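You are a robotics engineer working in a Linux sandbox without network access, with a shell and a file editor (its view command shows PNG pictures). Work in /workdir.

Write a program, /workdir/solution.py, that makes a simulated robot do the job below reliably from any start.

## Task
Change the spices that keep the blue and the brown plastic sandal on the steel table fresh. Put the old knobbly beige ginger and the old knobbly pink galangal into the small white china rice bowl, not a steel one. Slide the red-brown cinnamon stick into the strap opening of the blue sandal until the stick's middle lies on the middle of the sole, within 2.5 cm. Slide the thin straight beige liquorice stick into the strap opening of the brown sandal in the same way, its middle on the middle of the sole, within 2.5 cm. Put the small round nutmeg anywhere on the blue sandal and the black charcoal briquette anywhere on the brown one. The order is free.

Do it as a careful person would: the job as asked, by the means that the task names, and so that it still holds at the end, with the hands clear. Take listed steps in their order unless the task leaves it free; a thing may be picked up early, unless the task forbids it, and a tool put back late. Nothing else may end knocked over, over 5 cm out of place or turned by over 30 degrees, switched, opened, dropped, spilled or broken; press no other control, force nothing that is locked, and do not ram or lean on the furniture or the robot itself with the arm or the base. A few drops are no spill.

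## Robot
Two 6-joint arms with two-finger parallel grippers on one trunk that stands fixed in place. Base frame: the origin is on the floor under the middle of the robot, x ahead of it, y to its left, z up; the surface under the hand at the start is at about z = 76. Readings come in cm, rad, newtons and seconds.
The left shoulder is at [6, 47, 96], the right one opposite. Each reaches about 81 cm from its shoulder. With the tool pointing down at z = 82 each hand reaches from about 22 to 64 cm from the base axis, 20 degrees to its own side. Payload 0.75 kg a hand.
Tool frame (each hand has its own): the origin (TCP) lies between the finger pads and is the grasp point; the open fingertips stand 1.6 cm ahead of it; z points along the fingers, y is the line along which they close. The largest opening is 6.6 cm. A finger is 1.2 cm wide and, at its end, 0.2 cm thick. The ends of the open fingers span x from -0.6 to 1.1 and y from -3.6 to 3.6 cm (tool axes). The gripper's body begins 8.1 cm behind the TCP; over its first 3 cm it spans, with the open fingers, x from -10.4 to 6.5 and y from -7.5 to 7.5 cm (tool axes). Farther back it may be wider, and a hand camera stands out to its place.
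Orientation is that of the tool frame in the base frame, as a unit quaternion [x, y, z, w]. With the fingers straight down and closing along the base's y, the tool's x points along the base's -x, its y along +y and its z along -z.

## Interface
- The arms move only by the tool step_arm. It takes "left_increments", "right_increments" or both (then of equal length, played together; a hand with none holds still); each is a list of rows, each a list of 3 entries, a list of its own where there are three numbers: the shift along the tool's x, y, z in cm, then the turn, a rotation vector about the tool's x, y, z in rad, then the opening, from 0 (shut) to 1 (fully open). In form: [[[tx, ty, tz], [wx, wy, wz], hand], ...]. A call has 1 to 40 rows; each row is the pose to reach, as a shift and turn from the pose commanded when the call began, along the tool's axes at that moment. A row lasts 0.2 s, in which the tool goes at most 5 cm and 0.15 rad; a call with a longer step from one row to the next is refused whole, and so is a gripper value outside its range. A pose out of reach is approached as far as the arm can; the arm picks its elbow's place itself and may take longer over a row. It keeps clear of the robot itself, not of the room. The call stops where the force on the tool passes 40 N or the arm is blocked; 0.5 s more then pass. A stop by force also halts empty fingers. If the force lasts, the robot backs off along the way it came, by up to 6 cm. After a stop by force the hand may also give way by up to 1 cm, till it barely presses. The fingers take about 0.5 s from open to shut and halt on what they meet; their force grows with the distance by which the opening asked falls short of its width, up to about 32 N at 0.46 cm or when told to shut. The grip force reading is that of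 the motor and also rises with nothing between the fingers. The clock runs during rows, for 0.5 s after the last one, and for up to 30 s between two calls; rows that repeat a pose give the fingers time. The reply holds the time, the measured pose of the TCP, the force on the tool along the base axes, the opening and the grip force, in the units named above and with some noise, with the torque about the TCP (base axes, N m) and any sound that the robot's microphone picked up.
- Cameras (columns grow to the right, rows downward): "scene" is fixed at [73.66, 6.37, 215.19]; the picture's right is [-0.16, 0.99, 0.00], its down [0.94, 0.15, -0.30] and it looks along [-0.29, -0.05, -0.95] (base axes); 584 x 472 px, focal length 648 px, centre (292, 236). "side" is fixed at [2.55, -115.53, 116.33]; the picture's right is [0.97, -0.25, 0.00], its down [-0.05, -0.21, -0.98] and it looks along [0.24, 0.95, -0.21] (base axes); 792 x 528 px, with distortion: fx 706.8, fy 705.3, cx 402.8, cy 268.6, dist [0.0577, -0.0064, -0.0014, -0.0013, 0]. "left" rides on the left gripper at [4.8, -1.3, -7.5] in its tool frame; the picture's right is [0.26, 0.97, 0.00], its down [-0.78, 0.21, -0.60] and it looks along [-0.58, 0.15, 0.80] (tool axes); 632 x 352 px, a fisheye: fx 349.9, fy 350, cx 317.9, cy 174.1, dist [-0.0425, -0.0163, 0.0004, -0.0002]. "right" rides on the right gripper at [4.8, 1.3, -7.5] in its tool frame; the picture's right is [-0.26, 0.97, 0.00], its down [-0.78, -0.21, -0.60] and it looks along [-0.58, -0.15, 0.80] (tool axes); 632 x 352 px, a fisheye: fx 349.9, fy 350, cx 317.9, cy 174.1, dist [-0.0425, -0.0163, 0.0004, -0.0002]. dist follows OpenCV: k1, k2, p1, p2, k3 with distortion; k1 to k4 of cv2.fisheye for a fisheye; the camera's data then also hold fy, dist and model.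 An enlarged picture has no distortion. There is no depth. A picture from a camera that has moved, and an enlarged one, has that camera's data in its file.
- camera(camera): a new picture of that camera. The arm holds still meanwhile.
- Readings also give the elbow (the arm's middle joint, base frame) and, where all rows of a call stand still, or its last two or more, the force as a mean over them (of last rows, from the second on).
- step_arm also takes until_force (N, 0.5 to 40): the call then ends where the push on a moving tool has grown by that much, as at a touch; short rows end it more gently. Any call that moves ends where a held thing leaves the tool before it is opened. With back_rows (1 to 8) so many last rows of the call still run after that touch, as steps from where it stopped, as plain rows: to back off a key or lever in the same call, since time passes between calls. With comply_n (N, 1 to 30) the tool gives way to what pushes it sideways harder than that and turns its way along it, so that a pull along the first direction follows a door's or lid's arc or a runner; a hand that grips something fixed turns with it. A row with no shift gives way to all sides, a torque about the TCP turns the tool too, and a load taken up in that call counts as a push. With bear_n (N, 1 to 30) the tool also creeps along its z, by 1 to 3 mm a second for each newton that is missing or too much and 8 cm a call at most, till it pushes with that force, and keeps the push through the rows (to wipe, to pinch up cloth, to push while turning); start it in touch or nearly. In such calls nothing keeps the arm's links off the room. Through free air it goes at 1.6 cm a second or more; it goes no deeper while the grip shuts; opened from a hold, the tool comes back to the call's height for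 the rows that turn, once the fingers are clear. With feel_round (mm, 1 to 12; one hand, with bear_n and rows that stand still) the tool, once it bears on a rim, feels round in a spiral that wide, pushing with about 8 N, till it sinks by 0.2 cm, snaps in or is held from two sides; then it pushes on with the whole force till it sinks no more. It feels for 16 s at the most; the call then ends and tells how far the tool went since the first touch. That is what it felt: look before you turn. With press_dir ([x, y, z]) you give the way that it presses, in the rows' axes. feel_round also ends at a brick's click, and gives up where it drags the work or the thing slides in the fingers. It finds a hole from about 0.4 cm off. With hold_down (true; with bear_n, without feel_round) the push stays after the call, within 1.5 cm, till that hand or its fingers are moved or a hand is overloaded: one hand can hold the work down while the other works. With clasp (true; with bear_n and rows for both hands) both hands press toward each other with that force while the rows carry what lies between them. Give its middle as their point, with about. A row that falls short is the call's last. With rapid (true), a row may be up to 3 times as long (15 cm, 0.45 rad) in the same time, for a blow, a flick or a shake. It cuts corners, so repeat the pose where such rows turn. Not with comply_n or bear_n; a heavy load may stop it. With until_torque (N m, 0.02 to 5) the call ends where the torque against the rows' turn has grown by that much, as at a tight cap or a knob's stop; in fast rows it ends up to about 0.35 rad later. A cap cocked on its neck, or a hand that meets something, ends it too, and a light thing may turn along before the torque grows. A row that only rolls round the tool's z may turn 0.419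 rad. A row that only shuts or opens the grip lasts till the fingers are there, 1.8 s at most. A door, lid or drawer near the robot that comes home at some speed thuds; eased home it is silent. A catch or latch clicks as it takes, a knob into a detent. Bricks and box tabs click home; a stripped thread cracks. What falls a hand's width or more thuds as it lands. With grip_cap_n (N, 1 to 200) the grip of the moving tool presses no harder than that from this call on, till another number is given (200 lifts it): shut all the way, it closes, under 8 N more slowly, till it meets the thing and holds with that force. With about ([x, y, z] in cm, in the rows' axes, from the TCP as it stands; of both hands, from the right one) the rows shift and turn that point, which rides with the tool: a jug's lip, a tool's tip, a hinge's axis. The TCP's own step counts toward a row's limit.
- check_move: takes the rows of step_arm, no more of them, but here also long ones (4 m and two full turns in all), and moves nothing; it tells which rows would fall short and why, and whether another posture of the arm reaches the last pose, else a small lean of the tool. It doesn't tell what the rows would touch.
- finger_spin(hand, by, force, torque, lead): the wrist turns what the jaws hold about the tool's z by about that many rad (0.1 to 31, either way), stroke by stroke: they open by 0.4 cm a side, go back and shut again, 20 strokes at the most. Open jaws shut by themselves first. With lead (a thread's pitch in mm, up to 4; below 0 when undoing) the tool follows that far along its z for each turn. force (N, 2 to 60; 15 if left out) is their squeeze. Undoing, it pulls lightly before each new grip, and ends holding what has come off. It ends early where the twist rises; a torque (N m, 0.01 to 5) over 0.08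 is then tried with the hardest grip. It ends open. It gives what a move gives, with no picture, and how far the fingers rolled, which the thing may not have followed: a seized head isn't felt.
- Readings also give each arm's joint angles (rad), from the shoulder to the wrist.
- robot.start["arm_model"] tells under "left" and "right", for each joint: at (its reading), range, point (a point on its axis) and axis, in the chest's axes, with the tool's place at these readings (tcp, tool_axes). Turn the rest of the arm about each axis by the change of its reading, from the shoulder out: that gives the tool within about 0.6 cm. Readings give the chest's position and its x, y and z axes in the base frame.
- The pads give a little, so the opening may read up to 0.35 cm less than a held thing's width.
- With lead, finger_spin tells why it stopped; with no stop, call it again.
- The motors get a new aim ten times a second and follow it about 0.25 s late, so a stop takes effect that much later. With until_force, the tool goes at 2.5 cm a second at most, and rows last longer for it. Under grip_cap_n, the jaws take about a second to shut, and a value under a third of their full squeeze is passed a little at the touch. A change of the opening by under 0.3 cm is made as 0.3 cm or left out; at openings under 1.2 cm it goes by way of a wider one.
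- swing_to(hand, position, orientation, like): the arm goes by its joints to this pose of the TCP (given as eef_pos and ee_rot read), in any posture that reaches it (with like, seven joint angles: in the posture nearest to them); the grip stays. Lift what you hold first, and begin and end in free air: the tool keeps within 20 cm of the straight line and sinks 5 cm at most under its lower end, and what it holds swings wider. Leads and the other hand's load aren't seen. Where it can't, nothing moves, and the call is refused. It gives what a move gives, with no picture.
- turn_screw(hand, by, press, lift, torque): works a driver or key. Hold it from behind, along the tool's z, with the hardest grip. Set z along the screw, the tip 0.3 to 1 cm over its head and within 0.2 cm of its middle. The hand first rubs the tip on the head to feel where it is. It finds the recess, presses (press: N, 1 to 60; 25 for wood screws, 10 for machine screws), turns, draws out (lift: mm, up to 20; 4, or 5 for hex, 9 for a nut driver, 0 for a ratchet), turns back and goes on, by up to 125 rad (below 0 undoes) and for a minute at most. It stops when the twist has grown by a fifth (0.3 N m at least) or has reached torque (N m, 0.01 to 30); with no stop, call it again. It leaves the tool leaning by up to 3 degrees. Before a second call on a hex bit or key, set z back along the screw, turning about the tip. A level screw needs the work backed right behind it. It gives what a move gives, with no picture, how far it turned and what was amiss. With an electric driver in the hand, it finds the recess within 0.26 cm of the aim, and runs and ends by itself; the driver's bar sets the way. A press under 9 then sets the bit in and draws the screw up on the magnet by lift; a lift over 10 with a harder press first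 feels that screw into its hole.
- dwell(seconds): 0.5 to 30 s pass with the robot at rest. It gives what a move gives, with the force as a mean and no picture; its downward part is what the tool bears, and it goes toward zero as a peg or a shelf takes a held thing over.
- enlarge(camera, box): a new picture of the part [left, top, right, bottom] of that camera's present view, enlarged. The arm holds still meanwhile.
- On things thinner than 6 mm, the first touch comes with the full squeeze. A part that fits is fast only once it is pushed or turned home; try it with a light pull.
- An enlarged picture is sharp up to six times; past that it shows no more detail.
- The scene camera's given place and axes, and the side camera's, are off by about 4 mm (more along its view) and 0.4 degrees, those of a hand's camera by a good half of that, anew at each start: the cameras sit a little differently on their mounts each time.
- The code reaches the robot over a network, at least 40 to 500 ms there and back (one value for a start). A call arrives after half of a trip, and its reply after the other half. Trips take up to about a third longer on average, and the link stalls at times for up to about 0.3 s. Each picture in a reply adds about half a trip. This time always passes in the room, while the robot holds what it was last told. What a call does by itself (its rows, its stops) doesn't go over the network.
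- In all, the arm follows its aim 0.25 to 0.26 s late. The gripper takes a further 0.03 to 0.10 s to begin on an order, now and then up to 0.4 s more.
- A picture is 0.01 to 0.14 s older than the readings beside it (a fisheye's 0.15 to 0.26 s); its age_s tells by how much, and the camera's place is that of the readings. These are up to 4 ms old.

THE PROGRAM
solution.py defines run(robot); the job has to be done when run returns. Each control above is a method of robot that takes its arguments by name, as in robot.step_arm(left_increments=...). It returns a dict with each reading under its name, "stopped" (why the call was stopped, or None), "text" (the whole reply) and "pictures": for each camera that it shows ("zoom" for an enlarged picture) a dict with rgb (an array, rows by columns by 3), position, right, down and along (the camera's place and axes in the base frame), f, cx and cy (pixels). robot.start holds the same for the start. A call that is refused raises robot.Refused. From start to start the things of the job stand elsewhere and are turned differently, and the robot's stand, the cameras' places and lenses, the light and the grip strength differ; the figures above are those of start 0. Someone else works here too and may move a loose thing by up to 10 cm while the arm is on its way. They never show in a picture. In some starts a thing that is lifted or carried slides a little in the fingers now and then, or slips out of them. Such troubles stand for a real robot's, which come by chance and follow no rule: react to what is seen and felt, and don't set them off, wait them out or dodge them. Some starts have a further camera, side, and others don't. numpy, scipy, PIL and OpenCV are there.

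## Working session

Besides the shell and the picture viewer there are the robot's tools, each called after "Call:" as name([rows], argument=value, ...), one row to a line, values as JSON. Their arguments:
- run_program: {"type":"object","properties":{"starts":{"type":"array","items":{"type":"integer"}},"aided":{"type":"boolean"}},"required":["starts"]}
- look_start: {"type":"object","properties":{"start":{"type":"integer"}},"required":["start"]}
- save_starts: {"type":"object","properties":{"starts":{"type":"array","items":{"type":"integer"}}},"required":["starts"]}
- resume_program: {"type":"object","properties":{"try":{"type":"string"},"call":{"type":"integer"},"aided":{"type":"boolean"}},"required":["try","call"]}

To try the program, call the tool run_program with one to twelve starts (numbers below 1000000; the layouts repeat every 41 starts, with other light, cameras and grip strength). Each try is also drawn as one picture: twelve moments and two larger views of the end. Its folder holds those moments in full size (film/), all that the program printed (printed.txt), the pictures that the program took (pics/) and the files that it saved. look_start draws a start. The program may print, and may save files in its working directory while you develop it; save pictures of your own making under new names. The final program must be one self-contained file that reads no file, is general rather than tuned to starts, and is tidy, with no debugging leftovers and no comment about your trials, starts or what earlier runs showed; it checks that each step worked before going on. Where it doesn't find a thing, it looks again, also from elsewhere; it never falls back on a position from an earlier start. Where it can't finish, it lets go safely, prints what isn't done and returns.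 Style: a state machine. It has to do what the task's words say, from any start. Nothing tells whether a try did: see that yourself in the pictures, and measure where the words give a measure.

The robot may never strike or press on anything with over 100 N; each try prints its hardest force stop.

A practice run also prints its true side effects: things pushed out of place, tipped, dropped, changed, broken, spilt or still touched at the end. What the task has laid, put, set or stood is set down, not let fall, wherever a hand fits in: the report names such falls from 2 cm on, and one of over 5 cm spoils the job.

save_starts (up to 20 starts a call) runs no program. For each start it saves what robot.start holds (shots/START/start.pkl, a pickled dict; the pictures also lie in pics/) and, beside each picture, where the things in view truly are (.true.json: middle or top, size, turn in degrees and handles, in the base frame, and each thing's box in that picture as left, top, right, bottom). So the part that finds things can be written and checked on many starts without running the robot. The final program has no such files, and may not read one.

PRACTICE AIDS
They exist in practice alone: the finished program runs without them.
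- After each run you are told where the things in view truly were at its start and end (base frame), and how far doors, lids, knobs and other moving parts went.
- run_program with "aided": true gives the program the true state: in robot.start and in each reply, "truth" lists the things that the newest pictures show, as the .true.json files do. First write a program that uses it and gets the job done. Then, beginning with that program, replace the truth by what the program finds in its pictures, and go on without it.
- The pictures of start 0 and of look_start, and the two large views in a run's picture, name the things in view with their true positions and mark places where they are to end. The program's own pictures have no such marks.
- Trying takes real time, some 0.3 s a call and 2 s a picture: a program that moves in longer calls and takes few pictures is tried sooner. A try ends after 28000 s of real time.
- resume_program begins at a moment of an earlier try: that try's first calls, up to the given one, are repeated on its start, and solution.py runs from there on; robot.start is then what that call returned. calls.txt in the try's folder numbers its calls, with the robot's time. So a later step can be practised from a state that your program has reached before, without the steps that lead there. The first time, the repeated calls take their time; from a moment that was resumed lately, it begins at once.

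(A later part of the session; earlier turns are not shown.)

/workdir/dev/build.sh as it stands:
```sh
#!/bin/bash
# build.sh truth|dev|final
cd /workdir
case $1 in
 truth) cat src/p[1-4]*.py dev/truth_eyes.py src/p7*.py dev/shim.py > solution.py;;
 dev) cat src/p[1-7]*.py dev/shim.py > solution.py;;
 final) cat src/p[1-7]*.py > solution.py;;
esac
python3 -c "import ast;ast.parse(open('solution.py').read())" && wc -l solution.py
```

```bash
cd /workdir; cat src/p5_sight.py
```

```text
# ------------------------------------------------------------------------------------------------
# Matching outlines to pictures
# ------------------------------------------------------------------------------------------------

def ramp(values, zero, one):
    return np.clip((values - zero) / (one - zero), 0, 1)


def tints(rgb):
    """How red, how yellow and how vivid colours are, on a logarithmic scale."""
    red, green, blue = np.moveaxis(rgb + 0.02, -1, 0)
    return np.log(np.stack([red / green, green / blue, np.maximum(red - blue, 0) + 0.04], -1))


def whitened(picture):
    """A picture's colours from 0 to 1; where part of it is burnt out, that part is made pure white."""
    rgb = np.asarray(picture["rgb"], np.float32) / 255
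    bright, brightest = np.percentile(cv2.blur(rgb, (5, 5))[::3, ::3], (98.5, 99.8), (0, 1)).astype(np.float32)
    return np.minimum(rgb / bright, 1) if bright.min() > 0.8 and np.all(brightest - bright < 0.015) else rgb


def circle(count):
    angles = np.arange(count) * 2 * np.pi / count
    return np.column_stack([np.cos(angles), np.sin(angles), 0 * angles])


GLOBE = np.vstack([circle(12) * np.cos(a) + UP * np.sin(a) for a in (-1.1, -0.55, 0, 0.55, 1.1)] + [UP, -UP])


def globes(centres, radii):
    """Points on some spheres."""
    return (np.reshape(centres, (-1, 1, 3)) + np.reshape(radii, (-1, 1, 1)) * GLOBE).reshape(-1, 3)


def machine_hulls(parts, xy, margin=0.4):
    """The parts of a machine as sets of points, each to be taken as convex."""
    hulls = [combinations(*zip(np.subtract(low, margin), np.add(high, margin))).T for low, high in parts["boxes"]]
    hulls += [globes([a, b], radius + margin) for a, b, radius in parts["rods"]]
    hulls += [centre + np.roll(np.vstack([circle(16) * radius + end * half * UP for end in (1, -1)]), axis + 1, 1)
              for centre, axis, radius, half in parts["discs"]]
    return [hull + (*xy, TABLE) for hull in hulls]


STRAP = np.array([(along, side * across, SOLE + height * scale)
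                  for along, scale in ((STRAP_FROM, 1.0), (STRAP_TO, 0.8)) for side in (-1, 1)
                  for across, height in ((4.7, 0), (4.5, 2.0), (3.3, 3.4), (1.3, STRAP_HEIGHT))])


def hull_of(thing):
    """Points of a thing that span its outline from any side; of the bowl, its rim."""
    if thing.name in SANDALS:
        points = np.vstack([[(along, side * across, z) for along, across in HALF_SOLE for side in (-1, 1)
                             for z in (TABLE, SOLE)]])
    elif thing.name == "bowl":
        points = circle(48) * 5.25 + BOWL_RIM * UP
    else:
        s = thing.shape
        if thing.name == "charcoal":
            points = np.vstack([circle(12) * 1.85 + z * UP for z in (-4.5, 4.5)])
            points = points[:, ::-1] if thing.fallen else points
        elif thing.name == "nutmeg":
            points = GLOBE * (s.width + 0.3, s.width + 0.3, s.height) / 2
        else:
            rings = ((1, 1),) if thing.name in STICKS else ((0.5, 1), (1, 0.5))
            points = np.vstack([(circle(12)[:, ::-1] * girth + (end * along, 0, 0)) * (s.length, s.width, s.height) / 2
                                for along, girth in rings for end in (-1, 1)])
        points = points + thing.centre[2] * UP
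    return points @ turn(2, thing.yaw).T + (thing.x, thing.y, 0)


class View:
    """A picture, freed of distortion, with its camera's pose and the convex things that block its sight.

    The green wheel is a blocker of its own kind: one can see between its spokes."""

    def __init__(self, picture, blockers=(), wheel=()):
        self.position = np.array(picture["position"], float)
        self.axes = np.column_stack([picture["right"], picture["down"], picture["along"]])
        self.f, self.middle = picture["f"], np.array([picture["cx"], picture["cy"]]) - 0.5
        rgb = whitened(picture)
        self.valid, self.is_fixed = np.ones(rgb.shape[:2], np.float32), picture.get("model") != "fisheye"
        if not self.is_fixed:
            lens = np.array([[self.f, 0, self.middle[0]], [0, picture["fy"], self.middle[1]], [0, 0, 1]])
            size = (int(1.4 * rgb.shape[1]), int(1.4 * rgb.shape[0]))
            self.f, self.middle = 0.9 * self.f, np.array(size) / 2
            flat = np.array([[self.f, 0, self.middle[0]], [0, self.f, self.middle[1]], [0, 0, 1]])
            maps = cv2.fisheye.initUndistortRectifyMap(lens, np.array(picture["dist"], float), np.eye(3), flat, size,
                                                       cv2.CV_32FC1)
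            rgb = cv2.GaussianBlur(rgb, (0, 0), 0.8)
            rgb = cv2.remap(rgb, *maps, cv2.INTER_LINEAR, borderMode=cv2.BORDER_REPLICATE)
            self.valid = cv2.remap(self.valid, *maps, cv2.INTER_NEAREST)
        self.rgb, self.blockers, self.wheel = cv2.GaussianBlur(rgb, (0, 0), 0.5), list(blockers), list(wheel)
        self.hue, self.saturation, self.value = cv2.split(cv2.cvtColor(self.rgb, cv2.COLOR_RGB2HSV))

    def local(self, points):
        return (points - self.position) @ self.axes

    def pixels(self, local):
        return self.middle + self.f * local[..., :2] / np.maximum(local[..., 2:], 0.3)

    def sample(self, image, points, shifts):
        """The image's values (shifts, points, channels) where these points show after each shift."""
        x, y, z = map(np.add.outer, np.float32(shifts @ self.axes[:2]).T, np.float32(self.local(points)).T)
        scale = np.float32(self.f) / np.maximum(z, 0.3)
        x, y = x * scale + np.float32(self.middle[0]), y * scale + np.float32(self.middle[1])
        return np.concatenate([cv2.remap(image, x[i:i + 30000], y[i:i + 30000], cv2.INTER_LINEAR)
                               for i in range(0, len(x), 30000)]).reshape(*x.shape, -1)

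    def cover(self, hulls):
        """The pixels that these convex things fill."""
        mask = np.zeros(self.valid.shape, np.uint8)
        for hull in hulls:
            local = self.local(hull)
            front, back = local[local[:, 2] > 0.5], local[local[:, 2] <= 0.5][:, None]
            if len(front):
                cut = front + (back - front) * ((front[:, 2] - 0.5) / (front[:, 2] - back[..., 2]))[..., None]
                corners = self.pixels(np.vstack([front, cut.reshape(-1, 3)]))
                cv2.fillConvexPoly(mask, cv2.convexHull(np.round(corners).astype(np.int32)), 1)
        return mask

    def shows(self, points):
        """Whether some of these points fall within the picture."""
        local = self.local(points)
        return np.any((local[:, 2] > 1) & np.all(np.abs(self.pixels(local) - self.middle) < self.middle, 1))

    def burnt_out(self, points):
        """For each point, whether the picture is burnt out there."""
        return self.sample(self.rgb, points, np.zeros((1, 2)))[0].min(1) > 0.94

    def is_behind(self, hull, points):
        """Whether a convex thing lies wholly beyond these points."""
        ray = points.mean(0) - self.position
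        ways = GLOBE[GLOBE @ ray > 0.3 * norm(ray)].T
        return np.any((hull @ ways).min(0) > (points @ ways).max(0))

    def colour(self, hue, saturation, value=(-1, 0, 1, 2)):
        """How well each pixel keeps within soft bounds, each given as (0, 1, 1, 0) corners."""
        like = 1.0
        for channel, (a, b, c, d) in zip((self.hue, self.saturation, self.value), (hue, saturation, value)):
            like = like * ramp(channel, a, b) * ramp(channel, d, c)
        return like

    def outline(self, hull, count):
        """Evenly spaced points on the outline of a convex thing, and their outward directions."""
        ray = hull.mean(0) - self.position
        ray /= norm(ray)
        depth = np.maximum((hull - self.position) @ ray, 0.3)
        flat = (hull - self.position) / depth[:, None]
        across = np.cross(ray, self.axes[:, 0])
        across /= norm(across)
        plane = np.column_stack([np.cross(across, ray), across])
        order = cv2.convexHull(np.float32(flat @ plane), returnPoints=False)[:, 0]
        order = np.append(order, order[0])
        way = np.append(0, np.cumsum(norm(np.diff(flat[order], axis=0))))
        marks = (np.arange(count) + 0.5) * way[-1] / count
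        points = np.column_stack([np.interp(marks, way, column) for column in hull[order].T])
        normals = np.cross(np.roll(points, -1, 0) - np.roll(points, 1, 0), points - self.position)
        normals *= np.sign(((points - hull.mean(0)) * normals).sum()) / norm(normals)[:, None]
        return points, normals


ANY = (-1, 0, 360, 361)
GREEN = ((75, 90, 160, 175), (0.2, 0.32, 1, 2))
BLUE = ((185, 195, 228, 240), (0.15, 0.3, 1, 2))
COOL = ((65, 75, 260, 270), (0.1, 0.2, 1, 2))
PALE = (ANY, (-1, 0, 0.36, 0.5), (0.2, 0.35, 1, 2))
GLARING = ((25, 32, 58, 64), (0.05, 0.12, 1, 2), (0.9, 0.96, 1, 2))
CHINA = (ANY, (-1, 0, 0.45, 0.6), (0.12, 0.25, 1, 2))
COLOURS = {"blue sandal": BLUE,
           "brown sandal": ((4, 11, 31, 36), (0.12, 0.24, 1, 2), (0.03, 0.08, 0.8, 0.92)),
           "ginger": ((23, 29, 47, 55), (0.15, 0.3, 1, 2), (0.1, 0.2, 1, 2)),
           "liquorice": ((26, 31, 52, 62), (0.1, 0.22, 1, 2), (0.1, 0.2, 1, 2)),
           "galangal": ((6, 13, 29, 35), (0.15, 0.3, 1, 2), (0.15, 0.3, 1, 2)),
           "cinnamon": ((2, 9, 26, 32), (0.1, 0.25, 1, 2), (0.03, 0.08, 0.85, 1.0)),
           "nutmeg": ((14, 20, 35, 41), (0.08, 0.2, 1, 2), (0.05, 0.12, 1, 2)),
           "charcoal": (ANY, (-1, 0, 1, 2), (-1, 0, 0.6, 0.78))}


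class Evidence:
    """What one view says for and against poses of one thing."""

    def __init__(self, view, thing, others, nearby=True):
        self.view, others = view, {other.name: other for other in others if other.name != thing.name}
        level = SOLE - 1 if thing.name in SANDALS else BOWL_RIM - 1 if thing.name == "bowl" else thing.centre[2]
        ray = view.local(np.array([thing.x, thing.y, level]))
        depth = max(ray[2], 0.5 * norm(ray)) ** 1.5 / norm(ray) ** 0.5 if nearby else view.position[2] - level
        self.scale = view.f / max(depth, 8)  # pixels a cm

        def in_front(hulls):
            return [np.maximum(hull, (-np.inf, -np.inf, level)) for hull in hulls if hull[:, 2].max() > level
                    and not (nearby and thing.upright and view.is_behind(hull, hull_of(thing)))]

        sandals, bowl = [other for other in others.values() if other.name in SANDALS], others.get("bowl")
        hulls = in_front(view.blockers + [STRAP @ turn(2, s.yaw).T + (s.x, s.y, 0) for s in sandals])
        hulls += [self.halo(other) for other in others.values() if other.name in GOAL and not in_bowl(other, bowl)]
        if bowl and thing.name in GOAL and thing.name not in ROOTS:
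            hulls += in_front([np.vstack([hull_of(bowl), (bowl.x, bowl.y, TABLE)])])
        spokes = cv2.dilate(np.uint8(view.colour(*GREEN) > 0.5), np.ones((3, 3))) & view.cover(in_front(view.wheel))
        visible = view.valid * (1 - (view.cover(hulls) | spokes))
        self.soles = view.cover([hull_of(s) for s in sandals])
        self.brown_sole, self.brown = self.sole(others.get("brown sandal"))
        if thing.name == "bowl":
            channels = [*self.edges(), np.maximum(self.soles, 1 - view.colour(*CHINA))]
            visible = cv2.erode(visible, np.ones((5, 5)))
        elif thing.name in SANDALS:
            contrast = self.redder() if thing.name == "brown sandal" else 1
            channels = [self.spread(view.colour(*COLOURS[thing.name]) * contrast, 12.0, 1.5)]
        elif thing.name == "charcoal":
            channels = [self.spread(view.colour(*COLOURS[thing.name]) * self.darker(), 7.0, 1.0)]
        else:
            channels = [self.spread(self.warm(thing.name, nearby), 4.5, 0.7)]
        self.image = cv2.merge([np.float32(visible * c) for c in [1] + channels])

    @staticmethod
    def halo(thing):
        """A thing with a margin, so that nothing of it is taken for another one."""
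        spokes = hull_of(thing) - thing.centre
        return thing.centre + spokes * (1 + (0.5 if thing.name in ROOTS else 0.3) / norm(spokes))[:, None] \
            + 0.25 * np.sign(spokes @ np.cross(UP, thing.axis))[:, None] * np.cross(UP, thing.axis)

    def ground(self, image, width, operation=cv2.MORPH_OPEN):
        """The image without its peaks (or, closed, its dips) that are narrower than so many cm."""
        shrink = min(3.0 / self.scale, 1.0)
        small = cv2.blur(cv2.resize(image, None, fx=shrink, fy=shrink, interpolation=cv2.INTER_AREA), (2, 2))
        size = int(width * self.scale * shrink) | 1
        small = cv2.morphologyEx(small, operation, cv2.getStructuringElement(cv2.MORPH_ELLIPSE, (size, size)))
        return cv2.resize(small, image.shape[::-1])

    def spread(self, like, width, reach):
        """Adds to the pixels of a thing's colour those beside them that are as dark, if their ground is burnt out.

        Glare pales a thing there, most of all at its edges.  It is at most `width` cm wide."""
        def mean(values, weights):
            size = (int(2 * reach * self.scale) | 1,) * 2
            total, weight = (cv2.blur(cv2.blur(np.float32(a), size), size) for a in (values * weights, weights))
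            return total / (weight + 0.001)

        dark = 1 - self.view.rgb.min(2)
        ground = self.ground(dark, width)
        solid = ramp((dark - ground) / (np.abs(mean(dark - ground, like)) + 0.03), 0.4, 0.7)
        return np.maximum(like, ramp(ground, 0.25, 0.15) * solid * ramp(mean(like, solid), 0.1, 0.35))

    def sole(self, sandal):
        """The pixels that the brown sandal fills, and its tints, or None where too little of it shows."""
        sole = self.view.cover([hull_of(sandal)] if sandal else []) > 0
        brown = self.view.rgb[sole & (self.view.colour(*COLOURS["brown sandal"]) > 0.5)]
        return sole, tints(np.median(brown, 0)) if len(brown) >= 50 else None

    def redder(self):
        """How clearly each pixel is redder than the table a sandal's width away."""
        red = tints(self.view.rgb)[..., 0]
        return ramp(red - self.ground(red, 14.0), 0.02, 0.07)

    def darker(self):
        """How clearly each pixel is dull, and darker than the table round it or greyer than the brown sandal."""
        view = self.view
        red, light = tints(view.rgb)[..., 0], np.log(view.value + 0.02)
        darker = ramp(self.ground(light, 7.0, cv2.MORPH_CLOSE) - light, 0.15, 0.5)
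        dull = ramp(view.saturation * view.value, 0.2, 0.14) * ramp(red, -0.2, -0.1)
        grey = ramp(red, 0.3, 0.2) if self.brown is None else ramp(self.brown[0] - red, 0.05, 0.12)
        return dull * np.where(self.brown_sole, grey, darker * np.maximum(grey, ramp(view.value, 0.28, 0.2)))

    def warm(self, name, nearby):
        """How well each pixel has a spice's colour and is warmer than its ground, or brighter than a sole.

        What covers or shades the brown sole is painted over, so that no strip of that sole passes for a spice.
        In glare the red is cut off, and any light spice shows merely yellow: it is taken for the likeliest one."""
        view = self.view
        cool = cv2.dilate(np.uint8(view.colour(*COOL) > 0.5), np.ones((5, 5))) > 0
        steel = view.rgb[(view.colour(*PALE) > 0.9) & (view.value < 0.9) & (view.hue < 90)]
        steel = np.median(steel, 0) if len(steel) else np.full(3, 0.5, np.float32)
        here, around = tints(view.rgb), tints(np.where(cool[..., None], steel, view.rgb))
        least = np.full(here.shape, -np.inf, np.float32)
        if self.brown is not None:
            around[self.brown_sole & (around[..., 0] < self.brown[0] - 0.08)] = self.brown
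            around[self.brown_sole, 2] = self.ground(around[..., 2], 1.5, cv2.MORPH_CLOSE)[self.brown_sole]
            least[self.brown_sole] = self.brown + (0.05, 0.05, -0.3)
        width = 2.4 if name in STICKS else 4.5
        redder, yellower, vivid = (here[..., k] - np.maximum(self.ground(around[..., k], width), least[..., k])
                                   for k in range(3))
        on_brown = ramp(self.ground(around[..., 0], width, cv2.MORPH_CLOSE), 0.16, 0.22)
        yellow, light = ramp(yellower, 0.08, 0.2), np.log(view.rgb[..., 1] + 0.02)
        lighter = self.soles * ramp(light - self.ground(light, width), 0.12, 0.28) * ramp(view.value, 0.7, 0.85)
        contrast = np.max([ramp(redder, 0.03, 0.09), on_brown * ramp(vivid, 0.12, 0.3), lighter,
                           yellow * (name in ("liquorice", "ginger"))], 0)
        likely = name in LIGHT if nearby else np.select([self.brown_sole, self.soles > 0],
                                                        [name == "galangal", name == "ginger"], name == "liquorice")
        glaring = likely * view.colour(*GLARING) * np.maximum(yellow, lighter)
        like = np.maximum(view.colour(*COLOURS[name]) * contrast, glaring)
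        enclosed = self.ground(np.float32(like), 2.0, cv2.MORPH_CLOSE) * (nearby and name in ROOTS)
        return np.maximum(like, ramp(view.rgb[..., 1], 0.85, 0.92) * ramp(enclosed, 0.4, 0.7))

    def edges(self):
        """The edges' direction as cosine and sine of twice their angle, weaker where faint or off their crest."""
        blur = max(0.1 * self.scale, 0.5)
        light = np.log(self.view.rgb + 0.05)
        smooth = cv2.GaussianBlur(light, (0, 0), blur) - cv2.GaussianBlur(light, (0, 0), 6 * blur)
        dx, dy = (cv2.Sobel(smooth, cv2.CV_32F, *order, scale=self.scale / 8) for order in ((1, 0), (0, 1)))
        xx, yy, xy = (cv2.GaussianBlur((a * b).mean(2), (0, 0), blur) for a, b in ((dx, dx), (dy, dy), (dx, dy)))
        size = int(1.5 * self.scale) | 1
        crest = cv2.dilate(xx + yy, cv2.getStructuringElement(cv2.MORPH_ELLIPSE, (size, size)))
        weight = 1 / ((crest + 0.001) ** 0.4 * (xx + yy + 0.001) ** 0.6)
        return (xx - yy) * weight, 2 * xy * weight

    def along_edge(self, points, normals, shifts):
        """How well edges run along an outline, and the share of it that is in sight."""
        view = self.view
        out = view.pixels(view.local(points + 0.1 * normals)) - view.pixels(view.local(points))
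        angle = 2 * np.arctan2(out[:, 1], out[:, 0])
        seen, cosine, sine, _ = np.moveaxis(view.sample(self.image, points, shifts), -1, 0)
        return (cosine * np.cos(angle) + sine * np.sin(angle)).mean(1), seen.mean(1)

    def crispness(self, thing):
        """How sharply the colour changes across most of an outline; the brown sole's own edge does not count."""
        points, normals = self.view.outline(hull_of(thing), 48)
        sole = cv2.erode(np.uint8(self.brown_sole), np.ones((int(1.2 * self.scale) | 1,) * 2))
        inner, outer, (seen, on_sole) = (
            self.view.sample(image, points + reach * normals, np.zeros((1, 2)))[0].T for image, reach in
            ((self.view.rgb, -0.4), (self.view.rgb, 0.6), (cv2.merge([self.image[..., 0], np.float32(sole)]), 0.6)))
        middle = self.view.sample(np.float32(self.brown_sole), thing.centre[None], np.zeros((1, 2))).item()
        steps = np.abs(np.log((inner + 0.02) / (outer + 0.02))).max(0)[(seen > 0.9) & (on_sole >= middle)]
        return np.median(steps) if len(steps) > 4 else 0.0

    def scores(self, thing, shifts, count, slack):
        """For each shift of the thing: the share of its outline that the view bears out, and the share in sight.

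        The outline is tested at `count` points and may be off by `slack` cm."""
        view = self.view
        points, normals = view.outline(hull_of(thing), count)
        if thing.name == "bowl":
            rim, seen = self.along_edge(points, normals, shifts)
            foot = circle(24) * BOWL_WALL[1, 0] + (thing.x, thing.y, TABLE + BOWL_WALL[1, 1])
            bottom, _ = self.along_edge(*view.outline(foot, count // 2), shifts)
            coloured = view.sample(self.image, points - normals, shifts)[..., 3].mean(1)
            return (rim + 0.2 * bottom - coloured - 0.1 * seen) / 0.85, seen
        low = points[:, 2] < points[:, 2].max() - 0.1
        if thing.upright and not view.is_fixed and low.mean() > 0.3:  # the briquette's top can be as light as the steel
            points, normals = points[low], normals[low]
        band = max(0.9 if thing.name in SANDALS else 0.6, 1.8 * slack)
        depth = band if thing.name in SANDALS else min(band, 0.4 * thing.shape.width)
        inner, outer = (sum(k / 6 * view.sample(self.image, points + k / 3 * reach * normals, shifts)
                            for k in (1, 2, 3)) for reach in (-depth, band))
        seen, like = np.moveaxis(inner * (0.3 + 0.7 * outer[..., :1]), -1, 0)  # an edge needs both its sides
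        return (1.5 * like - 0.5 * seen - outer[..., 1]).mean(1), seen.mean(1)


@dataclass
class Match:
    """A pose found for a thing, the share of its outline that is borne out and the share that is in sight."""
    thing: Thing
    score: float
    seen: float

    @property
    def quality(self):
        return self.score / max(self.seen, 0.2)

    @property
    def found(self):
        return self.quality > 0.5 and self.score > 0.22

    @property
    def is_clear(self):
        return self.quality > 0.62 and self.score > 0.35

    @property
    def refutes(self):
        """Whether enough of the spot is in sight to say that the thing is not there."""
        return self.seen > 0.35 and self.quality < 0.25


def grid(low, high, step):
    x, y = np.meshgrid(*[(a + b) / 2 + step * np.arange(-int((b - a) / 2 / step), int((b - a) / 2 / step) + 1)
                         for a, b in zip(low, high)])
    return np.column_stack([x.ravel(), y.ravel()])


def fit(evidence, thing, low, high, swing, peaks=1, pull=0.0):
    """The best poses of a thing within a box on the table and within `swing` of its heading.

    Each square cm away from where the thing is thought to be costs `pull`."""
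    is_sandal = thing.name in SANDALS
    is_round = thing.name in ("bowl", "nutmeg") or thing.upright
    step = 1.2 if is_sandal else 0.4 if thing.name in STICKS + ("bowl",) else 0.6
    yaw_step = np.radians(12 if thing.name in ROOTS else 8)
    swing = 0 if is_round else min(swing, np.pi if is_sandal else np.pi / 2)

    def best(start, shifts, yaws, count, slack, keep=1):
        parts = np.array([evidence.scores(replace(start, yaw=yaw), shifts, count, slack) for yaw in yaws])
        merit = parts[:, 0] - pull * norm(start.xy + shifts - thing.xy) ** 2
        merit -= 0.02 * (wrap(yaws - thing.yaw)[:, None] / max(swing, 0.1)) ** 2
        found = []
        for _ in range(keep):
            k, i = np.unravel_index(np.argmax(merit), merit.shape)
            x, y = start.xy + shifts[i]
            found.append(Match(replace(start, x=x, y=y, yaw=wrap(yaws[k]), sure=True), *parts[k, :, i]))
            merit[np.ix_(np.abs(wrap(yaws - yaws[k])) < 2, norm(shifts - shifts[i]) < 3)] = -np.inf
        return found

    turns = np.arange(-int(swing / yaw_step), int(swing / yaw_step) + 1)
    matches = best(thing, grid(low, high, step) - thing.xy, thing.yaw + yaw_step * turns, 16, 0.7 * step, peaks)
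    for index in range(peaks):
        for share in (0.5, 0.25, 0.1):
            start = matches[index].thing
            turns = np.arange(-2, 3) * (swing > 0) * share * yaw_step
            matches[index], = best(start, grid((-3, -3), (3, 3), 1) * share * step, start.yaw + np.unique(turns), 64,
                                   (0.15 + 0.5 * share) * step)
    return sorted(matches, key=lambda m: -m.score)
```

```bash
cd /workdir; cat src/p6_eyes.py
```

```text
# ------------------------------------------------------------------------------------------------
# Finding things
# ------------------------------------------------------------------------------------------------

STRAY = 12.0  # how far from its last place a thing that has moved is likely to lie


def arm_hulls(arm, q, opening, load=None, whole=True):
    """The fingers and their load, or the whole arm, as convex sets of points."""
    pos, rot, elbow, wrist = arm.frames(q)
    parts = [np.column_stack([(arm.FINGER[:, :3] + (0, opening / 2, 0)) * (1, side, 1), arm.FINGER[:, 3]])
             for side in (-1, 1)]
    parts += [] if load is None else [load + (0, 0, 0, 0.5)]
    parts += [arm.body[:14], arm.body[13:15], arm.body[15:]] if whole else []
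    hulls = [globes(pos + apply(rot, part[:, :3]), part[:, 3] + (1.2 if whole else 0.2)) for part in parts]
    return hulls + ([globes([wrist, elbow], 5.0), globes([elbow, arm.shoulder], 5.5)] if whole else [])


def border(low, high, inset, height):
    """Points along the edge of a level rectangle."""
    (x0, y0), (x1, y1) = np.add(low[:2], inset), np.subtract(high[:2], inset)
    corners = np.array([(x0, y0, height), (x1, y0, height), (x1, y1, height), (x0, y1, height), (x0, y0, height)])
    return np.vstack([np.linspace(a, b, 12, endpoint=False) for a, b in zip(corners, corners[1:])]) + TABLE * UP


def find_wheel(view):
    """Where the press's wheel stands: its green rim and both machines' base plates must fit at once."""
    green, blue = np.float32(view.colour(*GREEN)), np.float32(view.colour(*BLUE))
    rim = np.roll(circle(48), 2, 1)
    probes = [(green, *[rim * (WHEEL_RADIUS + d) + WHEEL_HEIGHT * UP for d in (0, 2.2)])]
    for image, parts, at in ((green, PRESS, (0, 0)), (blue, SHAVER, SHAVER_FROM_WHEEL)):
        probes += [(image, *[border(*parts["boxes"][0], sign * d, 1.0) + (*at, 0) for sign in (1, -1)])
                   for d in (0.5, 1.2)]
    shifts = grid((40, -30), (90, 70), 0.6)
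    for _ in range(2):
        score = np.mean([view.sample(image, inner, shifts).mean((1, 2)) - view.sample(image, outer, shifts).mean((1, 2))
                         for image, inner, outer in probes], 0)
        wheel = shifts[np.argmax(score)]
        shifts = grid(wheel - 0.8, wheel + 0.8, 0.1)
    return wheel, score.max()


def landmarks(thing):
    if thing.name in SANDALS:
        return np.array([(*thing.to_world(along), SOLE) for along in (-8, 8)])
    return np.array([(thing.x, thing.y, BOWL_RIM) if thing.name == "bowl" else thing.centre])


def table_area(wheel):
    """Two corners of the part of the table on which the things may lie."""
    return wheel + (0.5 - TABLE_EDGE_FROM_WHEEL, -72), wheel + (26, 24)


def near(view, thing, others, reach=2.5, swing=0.4, pull=0.004):
    """The best match for a thing close to where it is thought to be; an empty one if the view is blind to it."""
    match, = fit(Evidence(view, thing, others), thing, thing.xy - reach, thing.xy + reach, swing, pull=pull)
    blind = thing.faint if view.is_fixed else thing.name in LIGHT and view.burnt_out(hull_of(thing)).mean() > 0.4
    return Match(thing, 0.0, 0.0) if blind and not match.found else match


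def stands_still(views, thing, others):
    """Whether these views together show a thing where it was, and clearly better than a little way off."""
    shifts, total = grid((-10, -10), (10, 10), 0.4), 0.0
    side = round(len(shifts) ** 0.5)
    for view in views:
        scores, _ = Evidence(view, thing, others).scores(thing, shifts, 48, 0.4)
        total += ndimage.maximum_filter(scores.reshape(side, side), 5).ravel()
    return total[norm(shifts) < 0.1].max() > total[norm(shifts) > 4].max() + 0.03


def is_plausible(view, thing, others):
    """Whether a small thing in this pose has a sharp outline, as shading has not, and lies inside no other one.

    From afar the bowl's wall and its shadow look like a light spice, so only a hand's camera may find one there."""
    def balls(t):
        return t.centre + t.balls()[:, :3] @ turn(2, t.yaw).T, t.balls()[:, 3]

    if thing.name not in GOAL:
        return True
    centres, radii = balls(thing)
    collides = any(np.any(norm(centres[:, None] - c) < radii[:, None] + r - 0.9)
                   for c, r in (balls(other) for other in others if other.name in GOAL and other.name != thing.name))
    bowl = next((other for other in others if other.name == "bowl"), None)
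    if bowl and view.is_fixed and thing.name in LIGHT and 2.5 < norm(thing.xy - bowl.xy) < 6.0:
        return False
    return (in_bowl(thing, bowl) or not collides) and Evidence(view, thing, others).crispness(thing) > 0.2


def grounded(view, match, others):
    """A match, fitted anew if the thing rests on something else there than was assumed."""
    floor = floor_under(match.thing, others)
    if match.thing.name not in GOAL or match.score < 0.1 or abs(floor - match.thing.floor) < 1:
        return match
    return near(view, replace(match.thing, floor=floor), others, 2.0)


def carried_along(thing, before, after):
    """A thing where it should lie now that the bowl or the sandal that bears it may have moved."""
    bearer = bearer_of(thing, before.values())
    if bearer is None or bearer.name not in after:
        return thing
    x, y = after[bearer.name].to_world(*bearer.to_local(thing.xy))
    return replace(thing, x=x, y=y, yaw=thing.yaw + after[bearer.name].yaw - bearer.yaw)


def anywhere(view, name, others, low, high, before=None):
    """The best match for a thing in a part of the table.

    It is the likelier for lying near where it lay before; a root that was never seen, for lying on a sandal."""
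    def merit(match):
        likely = norm(match.thing.xy - before.xy) < STRAY if before else name in ROOTS and match.thing.floor == SOLE
        return match.score - 0.1 * match.thing.fallen + 0.15 * likely

    matches = []
    for fallen in (False, True)[:1 + (name == "charcoal")]:
        guess = Thing(name, *(low + high) / 2, fallen=fallen)
        matches += fit(Evidence(view, guess, others, nearby=False), guess, low, high, np.pi, 3)
    if before and name in ROOTS:
        corners = np.clip([before.xy - STRAY, before.xy + STRAY], low, high)
        matches += fit(Evidence(view, before, others), replace(before, faint=False), *corners, np.pi, 3)
    matches = sorted((grounded(view, match, others) for match in matches), key=merit, reverse=True)
    return next((m for m in matches if m.thing.x > low[0] - 0.2 and is_plausible(view, m.thing, others)),
                replace(matches[0], score=0.0))


class Eyes:
    """Takes the pictures, finds the things in them and ties each hand's camera to the scene camera."""

    # Things are sought in this order, and among those of one group, which look alike, the plainest first.
    GROUPS = (SANDALS[:1], SANDALS[1:], ("bowl",), STICKS + ROOTS, ("charcoal",), ("nutmeg",))
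    ORDER = sum(GROUPS, ())
    DOUBT = np.append(np.radians([0.5, 0.6, 0.6, 2.5, 2.5, 2.5]), [1.0, 1.0, 0.4])  # joint offsets, shift
    PLAIN = 0.7  # a score that no other thing reaches by chance

    def __init__(self, robot, hands):
        self.robot, self.hands = robot, hands
        self.wheel, self.machines, self.wheel_hulls = None, [], []
        self.scene_position = np.array(robot.start["pictures"]["scene"]["position"])
        self.sightings, self.guesses, self.mirages = {name: [] for name in hands}, {}, []
        self.fields = {name: self.field(hand) for name, hand in hands.items()}

    def picture(self, camera):
        return self.robot.camera(camera=camera)["pictures"][camera]

    def find_machines(self):
        """Tells whether one of the cameras shows where the machines stand."""
        for camera in ("scene", "scene", "left", "right"):
            wheel, score = find_wheel(View(self.picture(camera)))
            if score > 0.15:
                *press, disc = machine_hulls(PRESS, wheel)
                rim = np.roll(circle(24), 2, 1) * WHEEL_RADIUS + (*wheel, WHEEL_HEIGHT)
                self.wheel, self.wheel_hulls = wheel, [disc]
                self.machines = press + machine_hulls(SHAVER, wheel + SHAVER_FROM_WHEEL)
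                self.machines += [globes(ends, 1.1) for ends in zip(rim, np.roll(rim, 1, 0))]
                return True
        return False

    def blockers(self, looking=None):
        return self.machines + [hull for hand in self.hands.values() for hull in
                                arm_hulls(hand.arm, hand.q, hand.width, hand.load, hand is not looking)]

    def scene(self, box=None):
        """A view from the scene camera, or an enlarged part of it.

        It leaves out the floor before the table, and the mirages: spots that have passed for a thing and were none."""
        picture = self.robot.enlarge(camera="scene", box=box)["pictures"]["zoom"] if box else self.picture("scene")
        view = View(picture, self.blockers(), self.wheel_hulls)
        floor = combinations((-60, self.wheel[0] - TABLE_EDGE_FROM_WHEEL), (-150, 150), [TABLE]).T
        view.valid *= 1 - view.cover([floor] + [hull_of(mirage) for mirage in self.mirages])
        return view

    def zoom(self, view, thing):
        """An enlarged view round a thing in a view from the scene camera."""
        size = np.array(view.valid.shape[::-1])
        corner = np.clip(view.pixels(view.local(landmarks(thing).mean(0))) - size / 6, 0, size - size // 3).astype(int)
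        return self.scene([*map(int, corner), *map(int, corner + size // 3)])

    def mounted(self, hand, picture):
        """The view of a picture that a hand's camera has just taken."""
        view = View(picture, wheel=self.wheel_hulls)
        pos, rot = hand.nominal.pose(hand.reading)
        view.mount = (view.position - pos) @ rot, rot.T @ view.axes
        self.place_view(view, hand)
        return view

    def place_view(self, view, hand):
        """Puts a hand's view where that hand's corrected joint angles say it is."""
        pos, rot = hand.pose
        view.position, view.axes, view.blockers = pos + rot @ view.mount[0], rot @ view.mount[1], self.blockers(hand)

    def from_hand(self, hand):
        return self.mounted(hand, self.picture(hand.name))

    def field(self, hand):
        """A view of a hand's camera, and the part of it that is well clear of its edges and the open fingers."""
        view = self.mounted(hand, self.robot.start["pictures"][hand.name])
        free = view.valid * (1 - view.cover(arm_hulls(hand.arm, hand.q, FULL_OPENING, whole=False)))
        return view, cv2.erode(free, np.ones((41, 41)), borderValue=0)

    def would_show(self, hand, q, points, space):
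        """How well a hand's camera would show each point (columns) from each set of joint angles (rows)."""
        view, field = self.fields[hand.name]
        pos, rot = hand.arm.pose(q)
        eyes = pos + apply(rot, view.mount[0])
        local = (points - eyes[:, None]) @ rot @ view.mount[1]
        inside = ndimage.map_coordinates(field, np.moveaxis(view.pixels(local)[..., ::-1], -1, 0), order=0)
        return inside * ramp(norm(local), 60, 25) * space.sight_is_free(points, eyes[:, None])

    def would_hide(self, hand, q, points):
        """Whether an arm would hide each point (columns) from the scene camera at each set of joint angles (rows)."""
        centres, radii = hand.arm.balls(q, hand.width, hand.load)
        rays = points - self.scene_position
        offs = centres[:, radii > 1] - self.scene_position
        squares = (offs ** 2).sum(-1)[..., None] - (offs @ (rays.T / norm(rays))) ** 2
        return np.any(squares < (radii[radii > 1, None] + 2) ** 2, 1)

    def survey(self, known, held=None, lenient=False):
        """All things that the scene camera shows, and those known to lie where it cannot see them."""
        view, found = self.scene(), {}
        known = {name: thing for name, thing in known.items() if name != held}
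        for name in filter(known.__contains__, self.ORDER):
            match = near(view, known[name], {**known, **found}.values())
            if match.is_clear and norm(match.thing.xy - known[name].xy) < 1.0:
                found[name] = match.thing
        for group in self.GROUPS:
            sought = [name for name in group if name not in found and name != held]
            if len(sought) > 1:
                sought.sort(key=lambda name: -anywhere(view, name, found.values(), *table_area(self.wheel)).score)
            for name in sought:
                before = name in known and carried_along(known[name], known, found)
                thing = self.find(view, name, before, found, lenient)
                if thing:
                    found[name] = thing
        return found

    def find(self, view, name, before, others, lenient):
        """A thing in a view from the scene camera, be it near its last pose or elsewhere, or None.

        A thing that was seen before is taken to be still there as long as its place is hidden.  Elsewhere it has to
        show clearly, or else the match is only kept as a guess for the search, unless that has been given up."""
        stored, others = before and before.sure and in_bowl(before, others.get("bowl")), others.values()
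        close = before and near(view, before, others, swing=np.pi / 2 if name in ROOTS else 0.4)
        if stored and not close.refutes:
            return before
        hidden = stored or (before and before.sure and not close.refutes)
        close = close and self.sharpened(view, grounded(view, close, others), others)
        match = anywhere(view, name, others, *table_area(self.wheel), before)
        if close and close.score + 0.15 > match.score:
            match, lenient = close, True
        elif hidden and (match.score < self.PLAIN or norm(match.thing.xy - before.xy) > STRAY):
            return before
        else:
            match = self.sharpened(view, match, others)
        self.guesses[name] = match.thing
        return match.thing if match.is_clear or (lenient and match.found) else before if hidden else None

    def sharpened(self, view, match, others):
        """A match from the scene camera, fitted anew to an enlarged picture if it is in doubt."""
        if match.score < 0.1 or match.is_clear:
            return match
        return near(self.zoom(view, match.thing), match.thing, others, 1.8)

    def seek(self, view, names, things, spots):
        """Those of the named things that a hand's view plainly shows among some spots on the table."""
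        low, high = table_area(self.wheel)
        low, high, found = np.maximum(low, spots.min(0) - 3), np.minimum(high, spots.max(0) + 3), {}
        for name in filter(names.__contains__, self.ORDER):
            others = [*things.values(), *found.values()]
            match = near(view, anywhere(view, name, others, low, high).thing, others)
            if match.is_clear and is_plausible(view, match.thing, others):
                found[name] = replace(match.thing, faint=True)
        return found

    def observe(self, hand, things, reaches=(2.0,)):
        """Looks for the things with a hand's camera and corrects the hand by where they show.

        Gives the view and the matches."""
        view, earlier = self.from_hand(hand), self.sightings[hand.name]
        for reach in reaches:
            matches, sightings = {}, []
            for name in filter(things.__contains__, self.ORDER):
                thing = things[name]
                if not view.shows(hull_of(thing)) or in_bowl(thing, things.get("bowl")):
                    continue
                seen = {n: m.thing for n, m in matches.items() if m.found}
                others = ({**things, **seen} if reach < 3 else seen).values()
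                matches[name] = match = near(view, thing, others, reach, 0.2, 0.04 / reach ** 2)
                if match.is_clear and match.seen > 0.65:
                    rays = view.local(landmarks(match.thing)) @ view.mount[1].T
                    sightings += [(hand.reading, view.mount[0], ray / norm(ray), mark)
                                  for ray, mark in zip(rays, landmarks(thing))]
            self.sightings[hand.name] = earlier + sightings
            self.adjust(hand)
            self.place_view(view, hand)
        return view, matches

    @staticmethod
    def changes(view, things, matches):
        """The things that a view or a hand's matches show to have left their places."""
        gone = []
        for name, thing in things.items():
            if not in_bowl(thing, things.get("bowl")):
                tests = [near(view, thing, things.values(), 1.5, 0.2)] + ([matches[name]] if name in matches else [])
                if any(test.refutes for test in tests) and not any(test.is_clear for test in tests):
                    gone.append(name)
        return gone

    def adjust(self, hand):
        """The small joint offsets and the shift of an arm that best explain its sightings, the nearest first."""
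        if not self.sightings[hand.name]:
            return
        readings, eyes, rays, marks = map(np.array, zip(*self.sightings[hand.name]))
        weights = (1 + (norm((readings - hand.reading) * JOINT_SWEEP) / 30) ** 2) ** -0.5

        def errors(values):
            pos, rot = hand.corrected_arm(values[:6], values[6:]).pose(readings + values[:6])
            offs = marks - pos - apply(rot, eyes)
            misses = np.cross(offs, apply(rot, rays)) * (weights / (0.2 + 0.004 * norm(offs)))[:, None]
            return np.append(misses / (1 + norm(misses)[:, None] ** 2 / 4) ** 0.25, values / self.DOUBT)

        values = least_squares(errors, np.zeros(9), x_scale=self.DOUBT).x
        hand.correct(values[:6], values[6:])
```

```bash
cd /workdir; dev/build.sh dev; diff -r src /tmp/src_036 && echo same
```

```text
2390 solution.py
same
```

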